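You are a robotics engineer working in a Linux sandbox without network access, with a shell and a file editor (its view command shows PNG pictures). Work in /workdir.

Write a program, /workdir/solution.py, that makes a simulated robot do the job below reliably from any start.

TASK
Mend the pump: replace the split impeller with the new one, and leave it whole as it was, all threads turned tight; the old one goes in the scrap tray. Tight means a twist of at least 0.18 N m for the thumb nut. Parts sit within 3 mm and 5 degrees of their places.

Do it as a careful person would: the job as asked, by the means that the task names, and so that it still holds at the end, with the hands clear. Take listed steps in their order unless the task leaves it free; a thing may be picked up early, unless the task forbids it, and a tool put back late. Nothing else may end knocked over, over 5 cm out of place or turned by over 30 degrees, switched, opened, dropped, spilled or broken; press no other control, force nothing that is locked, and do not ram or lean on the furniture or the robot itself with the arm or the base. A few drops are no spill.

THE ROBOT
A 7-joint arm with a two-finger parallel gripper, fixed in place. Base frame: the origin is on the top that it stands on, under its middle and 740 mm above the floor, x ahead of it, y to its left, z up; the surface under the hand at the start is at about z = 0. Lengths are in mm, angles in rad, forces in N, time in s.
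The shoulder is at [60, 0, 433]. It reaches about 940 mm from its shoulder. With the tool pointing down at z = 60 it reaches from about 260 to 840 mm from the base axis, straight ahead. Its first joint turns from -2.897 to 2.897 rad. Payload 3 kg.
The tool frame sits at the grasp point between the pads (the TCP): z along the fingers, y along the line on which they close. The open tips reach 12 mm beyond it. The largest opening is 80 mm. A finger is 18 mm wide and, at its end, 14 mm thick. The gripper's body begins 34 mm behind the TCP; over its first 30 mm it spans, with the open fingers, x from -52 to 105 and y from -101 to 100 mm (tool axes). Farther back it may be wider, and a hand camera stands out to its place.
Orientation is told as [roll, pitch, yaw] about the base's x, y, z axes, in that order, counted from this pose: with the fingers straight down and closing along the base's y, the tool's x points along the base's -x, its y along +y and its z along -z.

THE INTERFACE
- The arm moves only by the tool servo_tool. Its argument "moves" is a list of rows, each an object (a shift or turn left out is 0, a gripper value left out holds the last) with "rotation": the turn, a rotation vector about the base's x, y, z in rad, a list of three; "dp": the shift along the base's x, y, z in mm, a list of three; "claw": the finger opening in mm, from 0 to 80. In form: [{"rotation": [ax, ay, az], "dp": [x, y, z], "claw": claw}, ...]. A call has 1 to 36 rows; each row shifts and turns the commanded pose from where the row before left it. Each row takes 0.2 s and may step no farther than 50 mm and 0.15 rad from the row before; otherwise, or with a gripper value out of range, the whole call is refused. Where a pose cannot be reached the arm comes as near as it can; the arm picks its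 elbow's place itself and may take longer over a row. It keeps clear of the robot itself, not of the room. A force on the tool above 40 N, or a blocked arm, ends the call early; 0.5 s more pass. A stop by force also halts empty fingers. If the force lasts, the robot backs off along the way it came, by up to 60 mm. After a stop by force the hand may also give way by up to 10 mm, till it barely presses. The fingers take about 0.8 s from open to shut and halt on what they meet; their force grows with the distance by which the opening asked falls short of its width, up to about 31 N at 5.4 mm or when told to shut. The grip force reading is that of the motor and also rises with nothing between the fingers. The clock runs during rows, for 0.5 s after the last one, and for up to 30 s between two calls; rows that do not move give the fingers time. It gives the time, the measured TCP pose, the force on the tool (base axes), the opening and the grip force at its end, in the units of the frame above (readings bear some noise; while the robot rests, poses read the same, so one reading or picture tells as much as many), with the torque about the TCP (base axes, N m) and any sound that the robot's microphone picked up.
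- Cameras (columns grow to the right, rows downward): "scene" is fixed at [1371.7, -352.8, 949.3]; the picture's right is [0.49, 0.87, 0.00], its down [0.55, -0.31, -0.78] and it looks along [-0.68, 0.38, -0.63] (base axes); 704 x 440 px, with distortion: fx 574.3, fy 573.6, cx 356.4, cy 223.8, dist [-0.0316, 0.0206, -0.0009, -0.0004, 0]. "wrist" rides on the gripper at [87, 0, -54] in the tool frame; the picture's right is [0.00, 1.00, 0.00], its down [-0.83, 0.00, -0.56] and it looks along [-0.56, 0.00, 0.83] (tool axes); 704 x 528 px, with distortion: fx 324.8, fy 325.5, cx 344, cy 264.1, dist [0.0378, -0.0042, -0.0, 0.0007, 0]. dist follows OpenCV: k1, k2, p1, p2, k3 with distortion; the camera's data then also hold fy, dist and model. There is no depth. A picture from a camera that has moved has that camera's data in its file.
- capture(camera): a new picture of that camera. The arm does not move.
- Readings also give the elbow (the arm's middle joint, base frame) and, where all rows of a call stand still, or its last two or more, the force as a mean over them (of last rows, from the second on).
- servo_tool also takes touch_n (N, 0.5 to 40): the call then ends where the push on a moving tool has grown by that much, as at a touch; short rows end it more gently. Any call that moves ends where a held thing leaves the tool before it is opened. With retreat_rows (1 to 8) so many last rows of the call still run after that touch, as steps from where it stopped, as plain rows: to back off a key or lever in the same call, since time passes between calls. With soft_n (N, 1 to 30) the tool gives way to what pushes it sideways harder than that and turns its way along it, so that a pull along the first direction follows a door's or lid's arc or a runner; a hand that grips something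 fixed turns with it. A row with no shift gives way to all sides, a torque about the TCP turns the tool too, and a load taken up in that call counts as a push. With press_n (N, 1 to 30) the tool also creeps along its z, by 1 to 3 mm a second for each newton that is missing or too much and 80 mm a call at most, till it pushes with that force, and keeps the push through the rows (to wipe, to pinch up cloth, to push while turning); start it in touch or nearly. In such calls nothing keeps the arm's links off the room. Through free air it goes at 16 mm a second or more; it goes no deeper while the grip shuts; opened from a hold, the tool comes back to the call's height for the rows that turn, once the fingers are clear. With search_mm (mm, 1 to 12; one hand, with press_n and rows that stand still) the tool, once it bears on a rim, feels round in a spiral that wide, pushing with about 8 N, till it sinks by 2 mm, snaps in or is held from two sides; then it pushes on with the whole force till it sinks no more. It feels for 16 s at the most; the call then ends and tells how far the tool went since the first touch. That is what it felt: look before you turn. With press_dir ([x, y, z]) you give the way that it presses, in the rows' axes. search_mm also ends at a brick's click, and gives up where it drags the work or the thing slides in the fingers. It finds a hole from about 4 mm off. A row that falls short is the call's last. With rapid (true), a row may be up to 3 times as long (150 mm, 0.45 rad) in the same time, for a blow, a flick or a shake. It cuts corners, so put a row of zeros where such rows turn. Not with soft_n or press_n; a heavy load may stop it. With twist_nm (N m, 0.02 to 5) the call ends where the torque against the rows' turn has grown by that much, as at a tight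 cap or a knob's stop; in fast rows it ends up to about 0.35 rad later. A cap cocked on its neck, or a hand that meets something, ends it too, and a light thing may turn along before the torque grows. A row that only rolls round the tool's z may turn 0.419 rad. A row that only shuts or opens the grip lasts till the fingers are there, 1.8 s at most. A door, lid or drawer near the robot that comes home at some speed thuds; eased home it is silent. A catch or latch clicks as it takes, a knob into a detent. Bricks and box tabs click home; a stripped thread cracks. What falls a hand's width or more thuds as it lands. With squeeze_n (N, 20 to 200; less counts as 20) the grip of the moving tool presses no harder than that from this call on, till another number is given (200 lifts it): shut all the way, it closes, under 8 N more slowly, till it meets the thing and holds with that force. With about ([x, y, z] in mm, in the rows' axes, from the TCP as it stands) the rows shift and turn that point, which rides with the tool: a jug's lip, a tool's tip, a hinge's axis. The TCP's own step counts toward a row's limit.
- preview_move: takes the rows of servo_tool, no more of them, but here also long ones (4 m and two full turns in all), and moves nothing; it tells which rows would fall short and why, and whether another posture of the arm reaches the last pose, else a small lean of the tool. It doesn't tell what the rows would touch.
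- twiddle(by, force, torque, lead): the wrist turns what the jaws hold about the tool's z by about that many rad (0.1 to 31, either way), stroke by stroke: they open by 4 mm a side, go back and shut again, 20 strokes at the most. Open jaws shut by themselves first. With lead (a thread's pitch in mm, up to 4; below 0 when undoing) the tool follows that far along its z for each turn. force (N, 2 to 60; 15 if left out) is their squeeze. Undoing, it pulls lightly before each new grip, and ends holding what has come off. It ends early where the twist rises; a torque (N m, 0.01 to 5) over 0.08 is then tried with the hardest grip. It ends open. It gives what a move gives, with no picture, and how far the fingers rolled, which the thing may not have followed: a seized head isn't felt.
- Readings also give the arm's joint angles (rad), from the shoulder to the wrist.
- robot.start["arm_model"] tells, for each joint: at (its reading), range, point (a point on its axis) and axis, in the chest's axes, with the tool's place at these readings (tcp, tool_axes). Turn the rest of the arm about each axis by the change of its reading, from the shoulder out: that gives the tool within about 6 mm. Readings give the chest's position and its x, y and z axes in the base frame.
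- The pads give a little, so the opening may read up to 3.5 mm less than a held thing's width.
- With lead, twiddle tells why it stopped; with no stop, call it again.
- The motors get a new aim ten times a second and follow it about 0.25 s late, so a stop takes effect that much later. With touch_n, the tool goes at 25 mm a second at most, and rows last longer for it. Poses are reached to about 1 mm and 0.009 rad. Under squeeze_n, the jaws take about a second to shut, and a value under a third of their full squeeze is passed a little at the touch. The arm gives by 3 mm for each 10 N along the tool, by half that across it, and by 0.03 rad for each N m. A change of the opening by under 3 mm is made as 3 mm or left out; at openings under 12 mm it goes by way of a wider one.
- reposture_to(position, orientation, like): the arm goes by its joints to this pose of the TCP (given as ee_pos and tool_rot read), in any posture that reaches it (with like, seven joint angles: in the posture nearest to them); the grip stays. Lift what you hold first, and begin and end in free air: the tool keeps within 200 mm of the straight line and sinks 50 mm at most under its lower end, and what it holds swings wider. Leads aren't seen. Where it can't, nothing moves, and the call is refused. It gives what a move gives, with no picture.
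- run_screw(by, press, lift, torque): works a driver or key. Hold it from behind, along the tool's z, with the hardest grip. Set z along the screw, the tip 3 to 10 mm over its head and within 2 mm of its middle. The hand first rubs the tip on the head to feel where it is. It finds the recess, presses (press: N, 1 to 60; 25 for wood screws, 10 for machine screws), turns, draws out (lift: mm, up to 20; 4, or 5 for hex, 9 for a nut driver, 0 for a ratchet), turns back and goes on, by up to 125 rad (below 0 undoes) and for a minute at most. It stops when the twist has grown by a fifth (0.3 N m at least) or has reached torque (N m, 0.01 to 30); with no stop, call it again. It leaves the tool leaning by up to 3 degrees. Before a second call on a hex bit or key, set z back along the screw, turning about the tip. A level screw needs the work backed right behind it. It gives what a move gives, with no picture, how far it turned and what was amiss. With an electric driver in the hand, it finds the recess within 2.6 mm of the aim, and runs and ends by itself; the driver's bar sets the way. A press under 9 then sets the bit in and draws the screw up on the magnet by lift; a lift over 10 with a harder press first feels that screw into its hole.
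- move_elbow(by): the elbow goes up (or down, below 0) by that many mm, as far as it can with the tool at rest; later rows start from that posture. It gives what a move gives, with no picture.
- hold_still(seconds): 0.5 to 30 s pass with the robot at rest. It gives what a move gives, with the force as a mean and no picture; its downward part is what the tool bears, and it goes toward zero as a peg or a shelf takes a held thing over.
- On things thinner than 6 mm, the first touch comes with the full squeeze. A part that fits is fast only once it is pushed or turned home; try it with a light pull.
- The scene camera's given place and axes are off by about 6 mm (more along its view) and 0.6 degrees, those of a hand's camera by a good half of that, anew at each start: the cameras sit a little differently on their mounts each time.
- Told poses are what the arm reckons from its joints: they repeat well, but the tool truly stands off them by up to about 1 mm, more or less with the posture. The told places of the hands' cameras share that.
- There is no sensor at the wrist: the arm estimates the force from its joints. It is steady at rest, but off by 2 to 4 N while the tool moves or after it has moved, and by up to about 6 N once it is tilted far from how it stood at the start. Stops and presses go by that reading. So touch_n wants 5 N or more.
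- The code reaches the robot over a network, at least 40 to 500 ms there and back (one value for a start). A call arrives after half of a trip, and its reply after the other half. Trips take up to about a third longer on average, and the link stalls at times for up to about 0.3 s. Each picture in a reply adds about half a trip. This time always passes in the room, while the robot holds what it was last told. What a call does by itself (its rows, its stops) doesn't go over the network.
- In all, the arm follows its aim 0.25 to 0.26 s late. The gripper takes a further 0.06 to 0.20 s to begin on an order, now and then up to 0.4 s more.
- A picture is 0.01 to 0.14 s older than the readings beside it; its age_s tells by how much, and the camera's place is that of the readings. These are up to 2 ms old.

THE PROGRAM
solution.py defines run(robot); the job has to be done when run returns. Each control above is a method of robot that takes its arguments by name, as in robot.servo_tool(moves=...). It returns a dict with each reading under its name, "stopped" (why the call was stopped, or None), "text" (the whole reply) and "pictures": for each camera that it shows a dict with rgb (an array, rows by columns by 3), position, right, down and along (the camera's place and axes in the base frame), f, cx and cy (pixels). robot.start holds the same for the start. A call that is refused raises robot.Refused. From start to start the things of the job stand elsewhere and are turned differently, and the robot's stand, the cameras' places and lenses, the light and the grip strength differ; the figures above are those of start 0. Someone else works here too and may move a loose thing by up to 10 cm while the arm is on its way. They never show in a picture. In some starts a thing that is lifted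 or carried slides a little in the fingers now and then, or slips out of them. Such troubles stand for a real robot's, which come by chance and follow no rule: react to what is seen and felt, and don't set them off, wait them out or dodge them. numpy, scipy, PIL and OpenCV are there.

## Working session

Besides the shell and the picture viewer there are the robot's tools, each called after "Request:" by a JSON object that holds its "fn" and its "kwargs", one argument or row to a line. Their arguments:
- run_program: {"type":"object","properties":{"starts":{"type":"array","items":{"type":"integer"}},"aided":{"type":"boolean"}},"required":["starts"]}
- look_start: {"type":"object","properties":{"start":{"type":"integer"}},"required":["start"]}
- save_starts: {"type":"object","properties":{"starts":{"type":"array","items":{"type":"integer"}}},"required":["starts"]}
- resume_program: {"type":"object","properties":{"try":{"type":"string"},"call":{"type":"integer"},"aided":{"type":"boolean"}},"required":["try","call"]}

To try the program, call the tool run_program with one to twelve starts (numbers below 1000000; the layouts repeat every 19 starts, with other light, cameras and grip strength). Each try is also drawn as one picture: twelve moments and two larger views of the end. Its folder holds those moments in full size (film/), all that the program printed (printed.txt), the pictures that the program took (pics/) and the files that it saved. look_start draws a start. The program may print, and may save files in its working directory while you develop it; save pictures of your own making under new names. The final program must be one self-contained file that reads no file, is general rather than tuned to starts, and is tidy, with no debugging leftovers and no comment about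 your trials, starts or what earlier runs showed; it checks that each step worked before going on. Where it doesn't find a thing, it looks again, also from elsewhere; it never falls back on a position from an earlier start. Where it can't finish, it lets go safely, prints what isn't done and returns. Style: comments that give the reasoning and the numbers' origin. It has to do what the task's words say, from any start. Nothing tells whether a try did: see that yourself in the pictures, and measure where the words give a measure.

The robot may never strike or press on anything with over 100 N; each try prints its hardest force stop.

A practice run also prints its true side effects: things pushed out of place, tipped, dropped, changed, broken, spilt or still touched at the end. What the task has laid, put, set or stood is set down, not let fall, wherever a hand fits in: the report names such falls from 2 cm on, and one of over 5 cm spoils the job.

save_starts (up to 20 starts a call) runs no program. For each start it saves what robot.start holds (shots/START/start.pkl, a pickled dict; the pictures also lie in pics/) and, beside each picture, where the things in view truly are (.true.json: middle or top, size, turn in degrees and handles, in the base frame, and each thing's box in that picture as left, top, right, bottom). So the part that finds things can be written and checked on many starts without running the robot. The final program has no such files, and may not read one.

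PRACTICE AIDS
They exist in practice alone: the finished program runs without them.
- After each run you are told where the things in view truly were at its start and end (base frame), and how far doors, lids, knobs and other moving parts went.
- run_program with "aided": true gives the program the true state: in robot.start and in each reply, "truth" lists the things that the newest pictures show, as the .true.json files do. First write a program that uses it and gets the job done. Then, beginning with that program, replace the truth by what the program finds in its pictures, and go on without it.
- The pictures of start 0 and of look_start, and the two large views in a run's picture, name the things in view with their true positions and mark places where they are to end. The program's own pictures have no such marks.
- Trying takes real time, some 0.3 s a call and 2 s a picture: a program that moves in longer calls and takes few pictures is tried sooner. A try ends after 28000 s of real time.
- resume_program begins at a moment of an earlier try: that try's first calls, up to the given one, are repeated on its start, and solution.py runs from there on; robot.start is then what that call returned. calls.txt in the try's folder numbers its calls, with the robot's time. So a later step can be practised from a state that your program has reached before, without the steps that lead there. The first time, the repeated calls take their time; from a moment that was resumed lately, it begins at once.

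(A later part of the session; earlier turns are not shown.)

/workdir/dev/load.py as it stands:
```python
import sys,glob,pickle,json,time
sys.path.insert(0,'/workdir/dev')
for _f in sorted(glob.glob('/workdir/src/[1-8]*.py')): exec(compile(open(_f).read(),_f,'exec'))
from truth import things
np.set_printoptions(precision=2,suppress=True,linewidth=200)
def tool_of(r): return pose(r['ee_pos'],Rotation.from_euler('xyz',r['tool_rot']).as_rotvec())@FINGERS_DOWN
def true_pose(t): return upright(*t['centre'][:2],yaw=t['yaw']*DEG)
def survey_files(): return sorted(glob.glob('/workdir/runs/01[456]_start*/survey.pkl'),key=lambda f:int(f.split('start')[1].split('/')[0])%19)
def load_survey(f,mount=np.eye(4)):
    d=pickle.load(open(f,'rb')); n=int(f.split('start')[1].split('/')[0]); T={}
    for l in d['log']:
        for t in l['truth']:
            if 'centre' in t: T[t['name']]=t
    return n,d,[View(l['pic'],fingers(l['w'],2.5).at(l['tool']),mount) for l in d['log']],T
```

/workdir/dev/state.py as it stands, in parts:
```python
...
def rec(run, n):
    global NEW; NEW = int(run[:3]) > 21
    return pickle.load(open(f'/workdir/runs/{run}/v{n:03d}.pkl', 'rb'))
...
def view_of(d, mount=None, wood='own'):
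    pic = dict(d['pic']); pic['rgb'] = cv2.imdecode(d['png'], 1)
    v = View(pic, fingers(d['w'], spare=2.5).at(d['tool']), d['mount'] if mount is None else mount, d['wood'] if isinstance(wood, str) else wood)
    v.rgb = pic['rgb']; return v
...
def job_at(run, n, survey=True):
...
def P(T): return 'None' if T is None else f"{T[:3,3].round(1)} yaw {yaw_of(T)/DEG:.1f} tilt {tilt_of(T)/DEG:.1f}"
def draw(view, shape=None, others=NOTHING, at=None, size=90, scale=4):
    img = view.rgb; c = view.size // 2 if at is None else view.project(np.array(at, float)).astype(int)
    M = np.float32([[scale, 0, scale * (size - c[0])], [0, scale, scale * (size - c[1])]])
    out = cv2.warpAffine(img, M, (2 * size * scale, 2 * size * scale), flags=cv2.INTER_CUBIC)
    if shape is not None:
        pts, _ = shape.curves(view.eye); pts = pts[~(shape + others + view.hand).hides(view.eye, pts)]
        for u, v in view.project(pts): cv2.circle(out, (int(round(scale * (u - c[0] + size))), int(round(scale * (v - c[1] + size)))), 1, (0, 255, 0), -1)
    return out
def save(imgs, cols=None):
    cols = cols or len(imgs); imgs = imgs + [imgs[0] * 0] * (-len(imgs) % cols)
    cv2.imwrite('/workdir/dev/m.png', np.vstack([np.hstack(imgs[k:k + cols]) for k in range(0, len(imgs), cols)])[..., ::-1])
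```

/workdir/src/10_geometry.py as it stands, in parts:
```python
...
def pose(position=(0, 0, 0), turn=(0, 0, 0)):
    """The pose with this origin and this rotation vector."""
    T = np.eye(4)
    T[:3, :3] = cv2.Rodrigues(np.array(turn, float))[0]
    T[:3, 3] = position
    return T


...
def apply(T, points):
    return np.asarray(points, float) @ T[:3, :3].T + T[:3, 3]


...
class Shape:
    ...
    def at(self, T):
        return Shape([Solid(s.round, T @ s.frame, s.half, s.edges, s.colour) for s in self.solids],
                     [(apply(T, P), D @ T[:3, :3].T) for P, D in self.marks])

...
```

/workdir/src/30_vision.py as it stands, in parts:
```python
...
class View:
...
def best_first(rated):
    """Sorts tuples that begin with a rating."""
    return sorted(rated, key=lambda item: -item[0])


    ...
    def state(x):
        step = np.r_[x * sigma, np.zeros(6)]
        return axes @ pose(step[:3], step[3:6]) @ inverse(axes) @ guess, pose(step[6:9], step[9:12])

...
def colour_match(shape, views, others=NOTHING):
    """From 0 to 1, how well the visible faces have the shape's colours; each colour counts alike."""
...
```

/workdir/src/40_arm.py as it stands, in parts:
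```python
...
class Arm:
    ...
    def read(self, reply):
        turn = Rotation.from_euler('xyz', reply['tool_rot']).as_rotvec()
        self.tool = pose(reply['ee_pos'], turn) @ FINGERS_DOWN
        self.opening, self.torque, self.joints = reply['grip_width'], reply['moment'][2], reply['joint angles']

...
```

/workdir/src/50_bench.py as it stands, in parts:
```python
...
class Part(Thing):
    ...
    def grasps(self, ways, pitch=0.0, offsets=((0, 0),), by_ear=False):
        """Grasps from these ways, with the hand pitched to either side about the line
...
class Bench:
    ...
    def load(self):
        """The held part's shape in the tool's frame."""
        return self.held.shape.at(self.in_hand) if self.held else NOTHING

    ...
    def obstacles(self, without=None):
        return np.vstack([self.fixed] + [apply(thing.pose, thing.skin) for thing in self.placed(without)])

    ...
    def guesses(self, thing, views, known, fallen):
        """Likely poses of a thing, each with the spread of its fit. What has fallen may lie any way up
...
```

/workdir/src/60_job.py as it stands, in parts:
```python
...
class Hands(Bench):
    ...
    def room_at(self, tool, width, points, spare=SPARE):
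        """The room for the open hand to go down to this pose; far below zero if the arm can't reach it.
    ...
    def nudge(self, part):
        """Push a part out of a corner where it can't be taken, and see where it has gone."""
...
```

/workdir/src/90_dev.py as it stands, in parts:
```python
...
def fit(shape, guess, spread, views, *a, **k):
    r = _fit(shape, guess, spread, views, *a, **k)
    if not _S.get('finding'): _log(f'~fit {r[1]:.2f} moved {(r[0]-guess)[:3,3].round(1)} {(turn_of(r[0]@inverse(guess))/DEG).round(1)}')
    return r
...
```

View /workdir/dev/m.png

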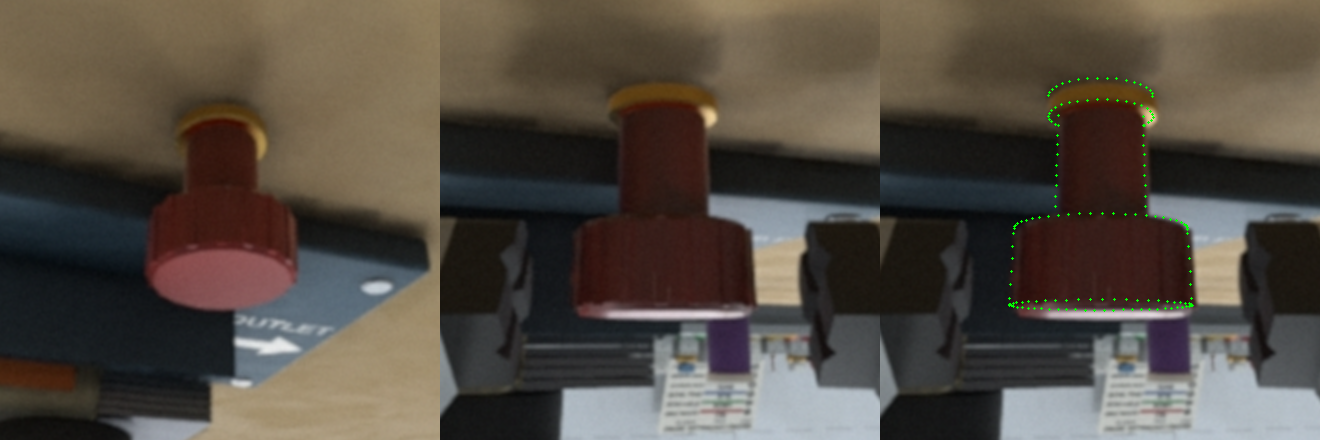

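```bash
cd /workdir; cat > dev/t1.py <<'E'
exec(open('/workdir/dev/state.py').read())
job = job_at('037_start200', 37); part = job.new
pts = job.obstacles(part)
near = pts[np.linalg.norm(pts[:, :2] - part.pose[:2,3], axis=1) < 140]
near = near[near[:,2]>20]
print(len(near), near.min(0), near.max(0)); print('leaflet', P(job.leaflet), 'pump', P(job.pump))
for g in part.grasps(range(0,360,30)): print(round(job.room_at(part.pose @ g.pose, g.width, pts),1), end=' ')
print([ (t['name'], t.get('centre')) for t in rec('037_start200', 37)['truth']])
imgs = [view_of(rec('037_start200', k)).rgb for k in (34,35,36,37)]
save([cv2.resize(i, None, fx=.8, fy=.8) for i in imgs], 2)
E
python3 dev/t1.py
```

```text
2074 [400.22 175.94  22.03] [666.49 454.34 216.27]
leaflet [497.3 333.8   4. ] yaw -3.8 tilt 2.0 pump [500.6 145.3  -0.1] yaw -0.2 tilt 0.0
-31.2 -29.7 -17.7 -7.3 -17.7 -29.8 -31.2 -29.7 -100 -100 -26.7 -29.8 [('new impeller', [529.0, 315.0, 11.0]), ('pump chamber', [507.0, 145.0, 83.0]), ('inlet cover', [500.0, 145.0, 107.0]), ('thumb nut', [595.0, 134.0, 12.0]), ('thumb nut', [472.0, 117.0, 118.0]), ('scrap tray', None), ('pump leaflet', [502.0, 430.0, 133.0]), ('scrap tray', [770.0, 21.0, 15.0]), ('purple cotton reel', [680.0, -105.0, 28.0])]
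```

View /workdir/dev/m.png

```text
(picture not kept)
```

```bash
cd /workdir; for s in 209 210; do echo == $s; grep -n "SPOT\|TROUBLE\|TEST\|nudge\|set_down\|choose_gr" runs/037_start$s/log.txt | sed 's/  */ /g' | cut -c1-200 | head -26; done; grep -c "nudge(" runs/037*/log.txt; grep -c reposture runs/037*/log.txt
```

```text
== 209
24: SPOT scrap tray views 8 fallen False -> True [696. 195.6 -1.1] yaw 113.2 tilt 0.0 cpu 2.8 | T [694.0, 194.0, 15.0] yaw 112.0 tilt 0
25: SPOT new impeller views 8 fallen False -> True [422.6 57.6 -0.3] yaw 52.7 tilt 0.0 cpu 2.8 | T [421.0, 57.0, 11.0] yaw 112.0 tilt 0
93: set_down(thumb nut, .) call 56 t 164.2
105: choose_grasp(thumb nut) -> [ 0. 0. 29.5] yaw -90.0 tilt 180.0 w 26
124:TEST DROP thumb nut
137: SPOT thumb nut views 4 fallen True -> True [490.2 294.6 32.6] yaw 180.0 tilt 178.9 cpu 4.9 | T [490.0, 294.0, 16.0] yaw 129.0 tilt 180 | T [522.0, 117.0, 118.0] yaw 0.0 tilt 0
146: choose_grasp(thumb nut) -> [ 4.6 -1.7 -1.4] yaw 160.0 tilt 55.0 w 17.2
181: set_down(thumb nut, .) call 108 t 257.8
253: !! TROUBLE the thumb nut cannot be found
273: return self.set_down(part, place)
278: File "solution.py", line 1405, in set_down
== 210
24: SPOT scrap tray views 8 fallen False -> True [216.5 434.7 -1.5] yaw 94.2 tilt 0.0 cpu 2.7 | T [216.0, 437.0, 15.0] yaw 94.0 tilt 0
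25: SPOT new impeller views 8 fallen False -> True [160.9 730.7 -0.1] yaw 43.6 tilt 0.0 cpu 2.6 | T [161.0, 731.0, 11.0] yaw 164.0 tilt 0
90: set_down(thumb nut, .) call 53 t 155.6
102: choose_grasp(thumb nut) -> [ 0. 0. 29.5] yaw 60.0 tilt 180.0 w 26
120:TEST DROP thumb nut
133: SPOT thumb nut views 4 fallen True -> True [199.5 524.4 9.5] yaw -0.0 tilt 0.0 cpu 6.0 | T [200.0, 524.0, 26.0] yaw -51.0 tilt 0 | T [166.0, 628.0, 118.0] yaw -90.0 tilt 0
141: choose_grasp(thumb nut) -> [ 0. 0. 32.8] yaw 85.0 tilt 140.0 w 26
173: set_down(thumb nut, .) call 96 t 242.2
186: choose_grasp(thumb nut) -> [ 0. 0. 29.5] yaw 90.0 tilt 180.0 w 26
206:TEST DROP thumb nut
219: SPOT thumb nut views 4 fallen True -> True [325.4 458. 9.5] yaw -1.6 tilt 78.7 cpu 5.4 | T [342.0, 455.0, 12.0] yaw -115.0 tilt 79 | T [166.0, 628.0, 118.0] yaw -90.0 tilt 0
229: choose_grasp(new impeller) -> [ 0. 0. 27.4] yaw 45.0 tilt 175.0 w 14
252:TEST DROP new impeller
265: SPOT new impeller views 4 fallen True -> False cpu 29.9 | T [339.0, 567.0, 13.0] yaw 8.0 tilt 135
274: SPOT new impeller views 4 fallen True -> False cpu 24.4 | T [339.0, 567.0, 13.0] yaw 8.0 tilt 135
283: SPOT new impeller views 4 fallen True -> False cpu 20.5 | T [339.0, 567.0, 13.0] yaw 8.0 tilt 135
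292: SPOT new impeller views 4 fallen True -> False cpu 19.6 | T [339.0, 567.0, 13.0] yaw 8.0 tilt 135
301: SPOT new impeller views 4 fallen True -> False cpu 21.8 | T [339.0, 567.0, 13.0] yaw 8.0 tilt 135
310: SPOT new impeller views 4 fallen True -> True [184.1 597.3 61.7] yaw 19.6 tilt 31.5 cpu 20.1 | T [339.0, 567.0, 13.0] yaw 8.0 tilt 135
313: choose_grasp(new impeller) -> None
314: nudge(new impeller) call 189 t 562.9
315: !! TROUBLE there is no room to take the new impeller
338: self.reach(part, lambda: self.choose_grasp(part, goals))
344: self.nudge(part)
349: File "solution.py", line 1340, in nudge
runs/037_start200/log.txt:0
runs/037_start201/log.txt:0
runs/037_start202/log.txt:1
runs/037_start203/log.txt:3
runs/037_start204/log.txt:0
runs/037_start205/log.txt:0
runs/037_start206/log.txt:0
runs/037_start207/log.txt:0
runs/037_start208/log.txt:0
runs/037_start209/log.txt:0
runs/037_start210/log.txt:2
runs/037_start211/log.txt:0
runs/037_start200/log.txt:0
runs/037_start201/log.txt:0
runs/037_start202/log.txt:0
runs/037_start203/log.txt:0
runs/037_start204/log.txt:0
runs/037_start205/log.txt:0
runs/037_start206/log.txt:1
runs/037_start207/log.txt:0
runs/037_start208/log.txt:1
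runs/037_start209/log.txt:1
runs/037_start210/log.txt:0
runs/037_start211/log.txt:0
```

```bash
cd /workdir; sed -n 166,254p runs/037_start209/log.txt | sed 's/^ *//; s/ Mz [-0-9.]*//' | cut -c1-210 | head -60
```

```text
preview would fall short: row 1 (row 1: joint 5 at its end (1 is at the shoulder); short by 4.0 mm and 0.035
preview would fall short: row 5 (row 5: joint 5 at its end (1 is at the shoulder); short by 5.0 mm and 0.0 r
preview every row is in reach
preview would fall short: row 1, 2, 3, 4 (row 1: joint 5 at its end (1 is at the shoulder); short by 9.0 mm 
preview every row is in reach
preview every row is in reach
choose_goal(.) -> [312.9 221.5  18.4] yaw 55.3 tilt 100.0
carry(thumb nut, [312.9 221.5  18.4] yaw 55.3 tilt 100.0, 70) call 106 t 248.3
>107  28 [-172.   -71.2   50.2]  -> [312.0, 222.5, 93.7] [0.011, -0.431, 2.087] w 16.8 F [-2.0, 0.5, -0.1] q3 0.206 q7 0.33
LOOK 21 (call 108) T: thumb nut [304.0, 236.0] z [66.0, 105.0] yaw 34.0 tilt 102
~fit 0.85 moved [ 1.1 -1.   0.4] [-1.2 -0.5 -0.3]
match(thumb nut) -> [312.9 221.7  89.1] yaw 58.0 tilt 101.7
~fit 0.66 moved [ 0.1 -0.1 -0. ] [ 0.  -0.1  0.2]
IN HAND [ 3.  -0.4  3.8] change [ 1.2 -0.5 -0.9] [-0.   0.   0.2]
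is_clear(.) -> True
set_down(thumb nut, .) call 108 t 257.8
preview would fall short: row 3, 4, 5 (row 3: joint 5, 6 at its end (1 is at the shoulder); short by 11.0 mm
preview would fall short: row 3, 4, 5 (row 3: joint 5, 6 at its end (1 is at the shoulder); short by 13.0 mm
preview would fall short: row 3, 4, 5 (row 3: joint 5, 6 at its end (1 is at the shoulder); short by 11.0 mm
preview would fall short: row 3, 4, 5 (row 3: joint 5, 6 at its end (1 is at the shoulder); short by 13.0 mm
preview would fall short: row 3, 4, 5, 6 (row 3: joint 5, 6 at its end (1 is at the shoulder); short by 14.0
preview would fall short: row 5, 6, 7, 8, 9 (row 5: joint 6, 7 at its end (1 is at the shoulder); short by 7
preview would fall short: row 3, 4, 5 (row 3: joint 5, 6 at its end (1 is at the shoulder); short by 11.0 mm
preview would fall short: row 3, 4, 5 (row 3: joint 5, 6 at its end (1 is at the shoulder); short by 13.0 mm
preview would fall short: row 3, 4, 5, 6 (row 3: joint 5, 6 at its end (1 is at the shoulder); short by 14.0
preview would fall short: row 5, 6, 7, 8, 9 (row 5: joint 6, 7 at its end (1 is at the shoulder); short by 7
preview would fall short: row 4, 5, 6, 7, 8, 9 (row 4: joint 5, 6, 7 at its end (1 is at the shoulder); shor
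preview would fall short: row 3, 4, 5, 6, 7 (row 3: joint 5, 6 at its end (1 is at the shoulder); short by 1
preview would fall short: row 3, 4, 5 (row 3: joint 5, 6 at its end (1 is at the shoulder); short by 10.0 mm
preview would fall short: row 3, 4, 5 (row 3: joint 5, 6 at its end (1 is at the shoulder); short by 13.0 mm
preview would fall short: row 3, 4, 5, 6 (row 3: joint 5, 6 at its end (1 is at the shoulder); short by 14.0
preview would fall short: row 3, 4, 5, 6, 7 (row 3: joint 5, 6 at its end (1 is at the shoulder); short by 1
preview would fall short: row 3, 4, 5, 6, 7 (row 3: joint 5, 6 at its end (1 is at the shoulder); short by 1
preview would fall short: row 4, 5, 6, 7, 8, 9 (row 4: joint 5, 6, 7 at its end (1 is at the shoulder); shor
preview would fall short: row 5, 6, 7, 8, 9 (row 5: joint 6, 7 at its end (1 is at the shoulder); short by 7
preview would fall short: row 3, 4, 5, 6, 7, 8 (row 3: joint 5, 6 at its end (1 is at the shoulder); short b
preview would fall short: row 3, 4, 5 (row 3: joint 5, 6 at its end (1 is at the shoulder); short by 11.0 mm
preview would fall short: row 3, 4, 5 (row 3: joint 5, 6 at its end (1 is at the shoulder); short by 13.0 mm
preview would fall short: row 3, 4, 5, 6 (row 3: joint 5, 6 at its end (1 is at the shoulder); short by 13.0
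preview would fall short: row 3, 4, 5, 6, 7 (row 3: joint 5, 6 at its end (1 is at the shoulder); short by 1
preview would fall short: row 3, 4, 5, 6, 7 (row 3: joint 5, 6 at its end (1 is at the shoulder); short by 1
preview would fall short: row 4, 5, 6, 7, 8, 9 (row 4: joint 5, 6, 7 at its end (1 is at the shoulder); shor
preview would fall short: row 5, 6, 7, 8, 9 (row 5: joint 6, 7 at its end (1 is at the shoulder); short by 7
preview would fall short: row 3, 4, 5, 6, 7, 8 (row 3: joint 5, 6 at its end (1 is at the shoulder); short b
preview would fall short: row 3, 4, 5, 6, 7, 8 (row 3: joint 5, 6 at its end (1 is at the shoulder); short b
preview would fall short: row 3, 4, 5 (row 3: joint 5, 6 at its end (1 is at the shoulder); short by 10.0 mm
preview would fall short: row 3, 4, 5 (row 3: joint 5, 6 at its end (1 is at the shoulder); short by 13.0 mm
preview would fall short: row 3, 4, 5, 6 (row 3: joint 5, 6 at its end (1 is at the shoulder); short by 13.0
preview would fall short: row 3, 4, 5, 6, 7 (row 3: joint 5, 6 at its end (1 is at the shoulder); short by 1
preview would fall short: row 3, 4, 5, 6, 7 (row 3: joint 5, 6 at its end (1 is at the shoulder); short by 1
preview would fall short: row 3, 4, 5, 6, 7, 8 (row 3: joint 5, 6 at its end (1 is at the shoulder); short b
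preview would fall short: row 3, 4, 5, 6, 7, 8 (row 3: joint 5, 6 at its end (1 is at the shoulder); short b
preview would fall short: row 4, 5, 6, 7, 8, 9 (row 4: joint 5, 6, 7 at its end (1 is at the shoulder); shor
preview would fall short: row 5, 6, 7, 8, 9 (row 5: joint 6, 7 at its end (1 is at the shoulder); short by 7
preview would fall short: row 3, 4, 5, 6, 7, 8 (row 3: joint 5, 6 at its end (1 is at the shoulder); short b
preview would fall short: row 3, 4, 5, 6, 7 (row 3: joint 5, 6 at its end (1 is at the shoulder); short by 1
preview would fall short: row 5, 6, 7, 8, 9 (row 5: joint 6, 7 at its end (1 is at the shoulder); short by 7
preview would fall short: row 3, 4, 5, 6 (row 3: joint 5, 6 at its end (1 is at the shoulder); short by 14.0
preview would fall short: row 3, 4, 5, 6, 7, 8 (row 3: joint 5, 6 at its end (1 is at the shoulder); short b
preview would fall short: row 4, 5, 6, 7, 8, 9 (row 4: joint 5, 6, 7 at its end (1 is at the shoulder); shor
```

```bash
cd /workdir; sed -n 252,312p runs/037_start210/log.txt | sed 's/^ *//; s/ Mz [-0-9.]*//' | grep -v "^>" | cut -c1-150 | head -40; sed -n 252,312p runs/037_start210/log.txt | grep "^ *>" | awk 'NR%4==3' | sed 's/^ *//' | cut -c1-100
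```

```text
TEST DROP new impeller
back_off(new impeller) call 139 t 332.5
search(new impeller) call 141 t 334.7
LOOK 31 (call 143) T: inlet cover [195.0, 600.0] z [96.0, 117.0] yaw -90.0 tilt 0
LOOK 32 (call 145) T: inlet cover [195.0, 600.0] z [96.0, 117.0] yaw -90.0 tilt 0
LOOK 33 (call 147) T: inlet cover [195.0, 600.0] z [96.0, 117.0] yaw -90.0 tilt 0
LOOK 34 (call 149) T: inlet cover [195.0, 600.0] z [96.0, 117.0] yaw -90.0 tilt 0
SPOT new impeller views 4 fallen True -> False  cpu 29.9 | T [339.0, 567.0, 13.0] yaw 8.0 tilt 135
LOOK 35 (call 151) T: thumb nut [166.0, 628.0] z [102.0, 134.0] yaw -90.0 tilt 0
LOOK 36 (call 153) T: thumb nut [166.0, 628.0] z [102.0, 134.0] yaw -90.0 tilt 0
LOOK 37 (call 155) T: thumb nut [166.0, 628.0] z [102.0, 134.0] yaw -90.0 tilt 0
LOOK 38 (call 157) T: thumb nut [166.0, 628.0] z [102.0, 134.0] yaw -90.0 tilt 0
SPOT new impeller views 4 fallen True -> False  cpu 24.4 | T [339.0, 567.0, 13.0] yaw 8.0 tilt 135
LOOK 39 (call 159) T: inlet cover [195.0, 600.0] z [96.0, 117.0] yaw -90.0 tilt 0
LOOK 40 (call 161) T: inlet cover [195.0, 600.0] z [96.0, 117.0] yaw -90.0 tilt 0
LOOK 41 (call 163) T: inlet cover [195.0, 600.0] z [96.0, 117.0] yaw -90.0 tilt 0
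LOOK 42 (call 165) T: inlet cover [195.0, 600.0] z [96.0, 117.0] yaw -90.0 tilt 0
SPOT new impeller views 4 fallen True -> False  cpu 20.5 | T [339.0, 567.0, 13.0] yaw 8.0 tilt 135
LOOK 43 (call 167) T: inlet cover [195.0, 600.0] z [96.0, 117.0] yaw -90.0 tilt 0
LOOK 44 (call 169) T: inlet cover [195.0, 600.0] z [96.0, 117.0] yaw -90.0 tilt 0
LOOK 45 (call 171) T: inlet cover [195.0, 600.0] z [96.0, 117.0] yaw -90.0 tilt 0
LOOK 46 (call 173) T: inlet cover [195.0, 600.0] z [96.0, 117.0] yaw -90.0 tilt 0
SPOT new impeller views 4 fallen True -> False  cpu 19.6 | T [339.0, 567.0, 13.0] yaw 8.0 tilt 135
LOOK 47 (call 175) T: inlet cover [195.0, 600.0] z [96.0, 117.0] yaw -90.0 tilt 0
LOOK 48 (call 177) T: inlet cover [195.0, 600.0] z [96.0, 117.0] yaw -90.0 tilt 0
LOOK 49 (call 179) T: inlet cover [195.0, 600.0] z [96.0, 117.0] yaw -90.0 tilt 0
LOOK 50 (call 181) T: inlet cover [195.0, 600.0] z [96.0, 117.0] yaw -90.0 tilt 0
SPOT new impeller views 4 fallen True -> False  cpu 21.8 | T [339.0, 567.0, 13.0] yaw 8.0 tilt 135
LOOK 51 (call 183) T: thumb nut [166.0, 628.0] z [102.0, 134.0] yaw -90.0 tilt 0
LOOK 52 (call 185) T: thumb nut [166.0, 628.0] z [102.0, 134.0] yaw -90.0 tilt 0
LOOK 53 (call 187) T: thumb nut [166.0, 628.0] z [102.0, 134.0] yaw -90.0 tilt 0
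LOOK 54 (call 189) T: thumb nut [166.0, 628.0] z [102.0, 134.0] yaw -90.0 tilt 0
SPOT new impeller views 4 fallen True -> True [184.1 597.3  61.7] yaw 19.6 tilt 31.5 cpu 20.1 | T [339.0, 567.0, 13.0] yaw 8.0 tilt 135
pick(new impeller, ()) call 189 t 562.9
reach(new impeller, .) call 189 t 562.9
>142  8 [0.7 0.1 0.3]  -> [239.8, 624.7, 180.3] [-0.005, 0.002, -1.89] w 31.0 F [0.2, -0.2, -0.5] Mz
>150  12 [  0.2   0.3 200.4]  -> [240.3, 625.2, 379.5] [-0.003, 0.0, -0.256] w 31.0 F [0.0, 0.2, 0.0
>158  14 [ 100.2  -59.5 -180.2]  -> [340.2, 565.2, 199.7] [-0.003, -0.007, -2.074] w 31.0 F [-0.1, 0
>166  13 [-89.6 -15.  180.2]  -> [250.0, 550.5, 380.0] [0.0, -0.002, -0.316] w 31.0 F [0.7, 1.6, -1.
>174  13 [  85.2   14.4 -179.7]  -> [334.7, 564.9, 199.7] [0.007, -0.004, -2.066] w 31.0 F [-0.2, 0.
>182  21 [-385.5  -14.5  180.6]  -> [-49.5, 550.7, 379.8] [-0.005, 0.003, 0.213] w 31.0 F [0.2, 0.2,
```

```bash
cd /workdir; sed -n 146,254p runs/037_start209/log.txt | sed 's/^ *//; s/ Mz [-0-9.]*//' | grep -v "^preview would" | cut -c1-260 | tail -42; grep -n "reposture" runs/037_start20[689]/log.txt | sed 's/  */ /g' | cut -c1-330; ls runs/037_start209 | head; tail -5 runs/037_start209/calls.txt | cut -c1-200
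```

```text
preview every row is in reach
preview every row is in reach
preview every row is in reach
choose_goal(.) -> [312.9 221.5  18.4] yaw 55.3 tilt 100.0
carry(thumb nut, [312.9 221.5  18.4] yaw 55.3 tilt 100.0, 70) call 106 t 248.3
>107  28 [-172.   -71.2   50.2]  -> [312.0, 222.5, 93.7] [0.011, -0.431, 2.087] w 16.8 F [-2.0, 0.5, -0.1] q3 0.206 q7 0.33
LOOK 21 (call 108) T: thumb nut [304.0, 236.0] z [66.0, 105.0] yaw 34.0 tilt 102
~fit 0.85 moved [ 1.1 -1.   0.4] [-1.2 -0.5 -0.3]
match(thumb nut) -> [312.9 221.7  89.1] yaw 58.0 tilt 101.7
~fit 0.66 moved [ 0.1 -0.1 -0. ] [ 0.  -0.1  0.2]
IN HAND [ 3.  -0.4  3.8] change [ 1.2 -0.5 -0.9] [-0.   0.   0.2]
is_clear(.) -> True
set_down(thumb nut, .) call 108 t 257.8
choose_goal(.) -> None
preview every row is in reach
choose_goal(.) -> [312.8 221.4  18.4] yaw 55.2 tilt 100.0
>154  7 [ -0.1  -0.3 -56.6]  -> [312.1, 222.0, 36.7] [0.002, -0.443, 2.091] w 16.8 F [-3.9, 2.1, -0.8] q3 0.29 q7 0.188
>155  7 [ -0.2   0.2 -15.1] {'touch_n': 12} -> [312.8, 221.3, 22.2] [-0.003, -0.44, 2.094] w 16.8 F [-2.0, -1.6, 2.5] q3 0.305 q7 0.166
let_go(thumb nut) call 155 t 275.2
>156  2 [0. 0. 1.]  -> [311.6, 221.9, 22.1] [-0.003, -0.438, 2.094] w 33.8 F [-2.3, -0.8, -1.5] q3 0.309 q7 0.164
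>157  4 [ 0.  0. 45.]  -> [312.5, 221.8, 67.8] [-0.003, -0.438, 2.094] w 33.8 F [-2.9, -0.7, -2.8] q3 0.257 q7 0.208
LOOK 22 (call 158) T: thumb nut [306.0, 229.0] z [-8.0, 32.0] yaw 26.0 tilt 79
search(thumb nut) call 158 t 278.2
>159  25 [ -7.5  13.2 112.2]  -> [305.5, 235.4, 179.9] [0.0, 0.003, -2.422] w 33.8 F [-3.4, 1.1, -0.5] q3 -0.456 q7 -0.374
LOOK 23 (call 160) T: thumb nut [306.0, 229.0] z [-8.0, 32.0] yaw 26.0 tilt 79
>161  18 [-0.5 -0.4  0.1]  -> [305.5, 235.4, 179.9] [0.002, -0.004, 2.341] w 33.8 F [-3.6, 1.4, 0.5] q3 -0.908 q7 0.703
LOOK 24 (call 162) T: thumb nut [306.0, 229.0] z [-8.0, 32.0] yaw 26.0 tilt 79
>163  18 [-0.5 -0.4  0.1]  -> [304.7, 234.4, 178.6] [-0.002, -0.002, 0.886] w 33.8 F [-0.1, 2.1, 0.7] q3 -0.979 q7 2.08 ## out of reach, approached as far as the arm can: row 14 (row 14: joint 6, 7 at its end (1 is at the shoulder); short by 1.0 mm and 0.122 r
LOOK 25 (call 164) T: thumb nut [306.0, 229.0] z [-8.0, 32.0] yaw 26.0 tilt 79
>165  19 [0.3 0.6 1.4]  -> [304.4, 233.5, 178.7] [0.0, -0.011, 0.825] w 33.8 F [-1.6, -0.1, 0.6] q3 -1.011 q7 2.091 ## out of reach, approached as far as the arm can: row 3 (row 3: joint 6, 7 at its end (1 is at the shoulder); short by 2.0 mm and 0.07 rad)
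>166  24 [  0.6   1.5 201.3]  -> [304.2, 232.2, 182.8] [0.002, -0.019, 0.826] w 33.8 F [-2.3, 0.3, 0.8] q3 -1.025 q7 2.091 ## out of reach, approached as far as the arm can: row 1 (row 1: joint 6, 7 at its end (1 is at the shoulder); short by 29.0 mm and 0.0 r
>167  23 [ -4.2  32.8 197.2]  -> [304.0, 231.4, 187.1] [0.003, -0.028, 0.826] w 33.8 F [-1.8, 0.3, 0.9] q3 -1.045 q7 2.087 ## out of reach, approached as far as the arm can: row 1 (row 1: joint 6, 7 at its end (1 is at the shoulder); short by 29.0 mm and 0.0 r
>168  26 [246.   18.6 192.9]  -> [304.0, 231.0, 191.7] [0.003, -0.028, 0.826] w 33.8 F [-2.3, -0.8, -1.6] q3 -1.075 q7 2.093 ## out of reach, approached as far as the arm can: row 1 (row 1: joint 6, 7 at its end (1 is at the shoulder); short by 28.0 mm and 0.0
>169  20 [-54.  189.  188.3]  -> [303.5, 229.6, 195.8] [0.005, -0.037, 0.827] w 33.8 F [-1.5, 0.3, -1.6] q3 -1.093 q7 2.093 ## out of reach, approached as far as the arm can: row 1 (row 1: joint 6, 7 at its end (1 is at the shoulder); short by 34.0 mm and 0.0 
>170  34 [ 246.5 -279.6  184.2]  -> [303.2, 229.5, 198.5] [0.007, -0.045, 0.835] w 33.8 F [-0.6, 0.4, -1.0] q3 -1.1 q7 2.087 ## out of reach, approached as far as the arm can: row 1 (row 1: joint 6, 7 at its end (1 is at the shoulder); short by 33.0 mm and 0.0
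>171  20 [-283.2  145.5  181.5]  -> [302.9, 228.6, 202.5] [0.007, -0.045, 0.835] w 33.8 F [-1.0, 0.0, -0.6] q3 -1.14 q7 2.08 ## out of reach, approached as far as the arm can: row 1 (row 1: joint 6, 7 at its end (1 is at the shoulder); short by 33.0 mm and 0.0
>172  23 [232.1 176.4 177.5]  -> [302.9, 227.5, 205.5] [0.009, -0.054, 0.834] w 33.8 F [-0.7, 1.1, -0.4] q3 -1.154 q7 2.079 ## out of reach, approached as far as the arm can: row 1 (row 1: joint 6, 7 at its end (1 is at the shoulder); short by 32.0 mm and 0.0 
>173  21 [-282.9  192.5  174.5]  -> [302.2, 226.7, 208.9] [0.011, -0.063, 0.834] w 33.8 F [-0.7, 1.5, 0.7] q3 -1.173 q7 2.082 ## out of reach, approached as far as the arm can: row 1 (row 1: joint 6, 7 at its end (1 is at the shoulder); short by 32.0 mm and 0.
>174  30 [442.8  -6.7 171.1]  -> [302.7, 226.6, 211.8] [0.011, -0.063, 0.834] w 33.8 F [-0.1, 1.9, -0.1] q3 -1.189 q7 2.091 ## out of reach, approached as far as the arm can: row 1 (row 1: joint 6, 7 at its end (1 is at the shoulder); short by 31.0 mm and 0.0 
>175  35 [ 472.3 -276.6  168.2]  -> [301.8, 225.5, 215.2] [0.012, -0.071, 0.835] w 33.8 F [-0.3, 1.9, 0.2] q3 -1.208 q7 2.093 ## out of reach, approached as far as the arm can: row 1 (row 1: joint 6, 7 at its end (1 is at the shoulder); short by 30.0 mm and 0.
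!! TROUBLE the thumb nut cannot be found
back_off(thumb nut) call 175 t 304.6
runs/037_start206/log.txt:28:>19 reposture_to 0 [0. 0. 0.] {'position': [550.3, 94.9, 380.2], 'orientation': [-0.005, -0.003, 0.972], 'like': [np.float64(0.19119080127388058), 0, 0, 2.299, 0, 0.955, np.float64(-0.7808016987048693)]} -> [550.3, 94.4, 380.3] [-0.005, -0.005, 0.974] w 80.0 F [-2.1, 0.3, -1.3] Mz 0.04 q3 -0.08 q7 -0
runs/037_start208/log.txt:396:>218 reposture_to 0 [0. 0. 0.] {'position': [385.1, 75.4, 380.4], 'orientation': [0.004, 0.001, 1.009], 'like': [np.float64(0.22789935294368976), 0, 0, 2.721, 0, 1.374, np.float64(-0.7810986470534774)]} -> [385.1, 75.2, 380.9] [0.002, 0.0, 1.011] w 31.0 F [1.8, 0.6, -2.3] Mz -0.02 q3 -0.007 q7 -0.78
runs/037_start209/log.txt:28:>19 reposture_to 0 [0. 0. 0.] {'position': [550.2, 144.9, 379.6], 'orientation': [0.002, 0.005, 1.072], 'like': [np.float64(0.2874093715288317), 0, 0, 2.248, 0, 0.99, np.float64(-0.784585628459085)]} -> [550.3, 145.2, 379.8] [0.0, 0.005, 1.072] w 80.0 F [-1.6, 1.1, -0.7] Mz -0.12 q3 -0.122 q7 -0.775
calls.txt
film
film.png
log.txt
pics
printed.txt
solution.py
v001.pkl
v002.pkl
v003.pkl
173 302.5 s servo_tool
174 303.5 s servo_tool
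175 304.6 s servo_tool
176 305.4 s servo_tool
177 306.3 s servo_tool
```

```bash
cd /workdir; cat > dev/t2.py <<'E'
exec(open('/workdir/dev/state.py').read())
run='037_start210'
job = job_at(run, 42); part = job.new
views = [view_of(rec(run, k)) for k in range(39, 43)]
known = job.known(part)
out=[]
for score, T, spread in job.guesses(part, views, known, True):
    T, found, _ = fit(part.shape, T, spread, views, known, (8, 6, 4, 3, 2, 1.5), pose(apply(T, part.middle)))
    c = colour_match(part.shape.at(T), views, known)
    out.append((found**2*np.sqrt(score*c), score, found, c, T))
out = best_first(out)
for o in out[:8]: print(np.round(o[:4],3), P(o[4]))
T = out[0][4]
save([draw(v, None, at=(339,567,13), size=40, scale=4) for v in views]+[draw(v, part.shape.at(T), at=(339,567,13), size=40, scale=4) for v in views], 4)
E
python3 dev/t2.py
```

```text
[0.11 0.48 0.46 0.61] [336.1 564.4  17. ] yaw 177.1 tilt 171.2
[0.11 0.48 0.45 0.61] [336.3 564.8  15.2] yaw 132.5 tilt 164.0
[0.11 0.48 0.45 0.58] [335.6 563.9  17.9] yaw 170.3 tilt 177.4
[0.1  0.45 0.49 0.37] [209.1 605.7  62.2] yaw -118.6 tilt 52.4
[0.06 0.44 0.47 0.16] [209.9 598.2  65.3] yaw -136.5 tilt 32.8
[0.06 0.48 0.32 0.64] [336.3 565.4   9.9] yaw 13.2 tilt 8.0
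[0.05 0.53 0.29 0.64] [339.4 566.1  19. ] yaw -45.1 tilt 131.6
[0.05 0.5  0.29 0.64] [336.7 564.8  12.4] yaw -178.7 tilt 38.2
```

View /workdir/dev/m.png

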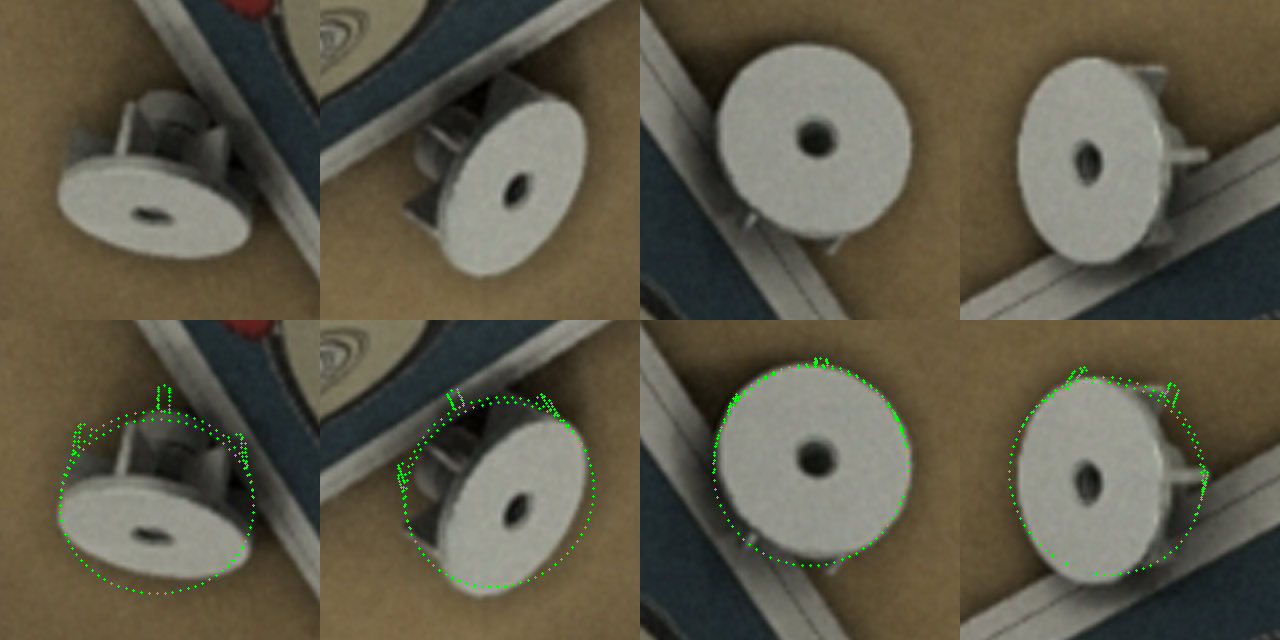

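```bash
cd /workdir; cat runs/035_start1003/printed.txt | cut -c1-250 | head -30; grep -n "elbow\|reposture" runs/035_start1003/log.txt | cut -c1-300; python3 - <<'E'
import pickle,glob
d=pickle.load(open(sorted(glob.glob('/workdir/shots/*/start.pkl'))[0],'rb'))
import pprint; pprint.pprint(d['arm_model'], width=200, compact=True)
E
ls dev
```

```text
['stopped', 'text', 'time', 'ee_pos', 'tool_rot', 'contact_force', 'moment', 'grip_width', 'grasp_force', 'joint angles', 'elbow', 'chest position', 'chest axes', 'taken', 'pictures', 'arm_model']
420 [-0.848, -0.588, 1.007, 2.515, 0.572, 1.051, -2.962] [21.0, 150.0, 720.0] 282.1
470 [-1.012, -0.429, 1.166, 2.379, 0.473, 1.0, -2.876] [70.0, 127.0, 734.1] 284.9
530 [-1.405, -0.244, 1.567, 2.196, 0.293, 0.965, -2.73] [128.9, 89.1, 740.1] 287.6
600 [-1.888, -0.452, 1.974, 1.925, 0.48, 1.077, -2.838] [184.0, 135.1, 702.9] 290.3
500 [-1.127, -0.295, 1.29, 2.29, 0.344, 0.967, -2.773] [101.9, 97.0, 742.0] 293.2
time: 296.3
ee_pos: [549.9, 101.8, 379.8]
tool_rot: [-0.003, 0.0, 2.726]
contact_force: [2.6, 1.1, 2.1]
moment: [-0.14, 0.24, -0.23]
grip_width: 42.9
grasp_force: 0.0
joint angles: [0.176, -0.08, 0.028, 2.306, 0.005, 0.916, -2.525]
elbow: [115.1, 12.0, 755.0]
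chest position: [-0.0, 0.0, 432.9]
chest axes: [[1.0, 0.0, 0.0], [0.0, 1.0, 0.0], [0.0, 0.0, 1.0]]
[[549.55 101.51 379.81]
 [550.01 104.08 400.42]
 [549.95 104.96 411.76]
 [549.9  104.75 414.01]
 [549.92 103.99 408.13]
 [549.76 102.93 395.75]
 [549.17 101.48 379.03]]
[550.1 101.8 330. ]
{'at': [-0.01082, -0.27803, -0.00611, 2.56145, -0.00035, 0.85835, -0.01326],
 'axis': [[0.0, 0.0, 1.0], [0.0109, 0.9999, 0.0], [-0.2745, 0.003, 0.9616], [0.0167, 0.9999, 0.0017], [0.7566, -0.0116, -0.6538], [0.0165, 0.9999, 0.0013], [-0.0001, 0.0013, -1.0]],
 'point': [[60.0, 0.0, 0.0], [60.0, 0.0, 0.0], [-26.7, 0.9, 303.9], [52.6, -0.4, 326.5], [397.0, -5.9, 137.9], [397.0, -5.9, 137.9], [485.0, -7.2, 30.9]],
 'range': [[-2.86234, 2.86234], [-1.72788, 1.72788], [-2.86234, 2.86234], [0.10472, 3.03687], [-2.86234, 2.86234], [-0.57596, 3.12414], [-3.64774, 2.07694]],
 'slides': [False, False, False, False, False, False, False],
 'tcp': [485.0, -7.0, -69.1],
 'tool_axes': [[-1.0, 0.0031, 0.0001], [0.0031, 1.0, 0.0013], [-0.0001, 0.0013, -1.0]]}
a1.py
a2.py
a3.py
a4.py
a5.py
a6.py
a7.py
a8.py
b1.py
b2.py
cal.pkl
cams.npy
col.py
collect.py
dims.py
lg.sh
lib.py
load.py
m.png
m2.png
meas.py
mkresume.py
mont.py
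o0.txt
o1.txt
ov.py
reg.py
scene0.png
scene1.png
short.sh
state.py
stuck.pkl
stuck.py
stuck2.py
stuck3.py
stuck4.py
stuck5.py
stuckjobs.pkl
study.py
study1.txt
study2.py
study2.txt
sub.py
t1.py
t10.py
t11.py
t12.py
t13.py
t14.py
t174.py
t2.py
t3.py
t4.py
t5.py
t6.py
t7.py
t8.py
t9.py
tq.py
tr.sh
truth.py
world.pkl
wrist0.png
wrist1.pnggrep: runs/035_start1003/log.txt: No such file or directory
```

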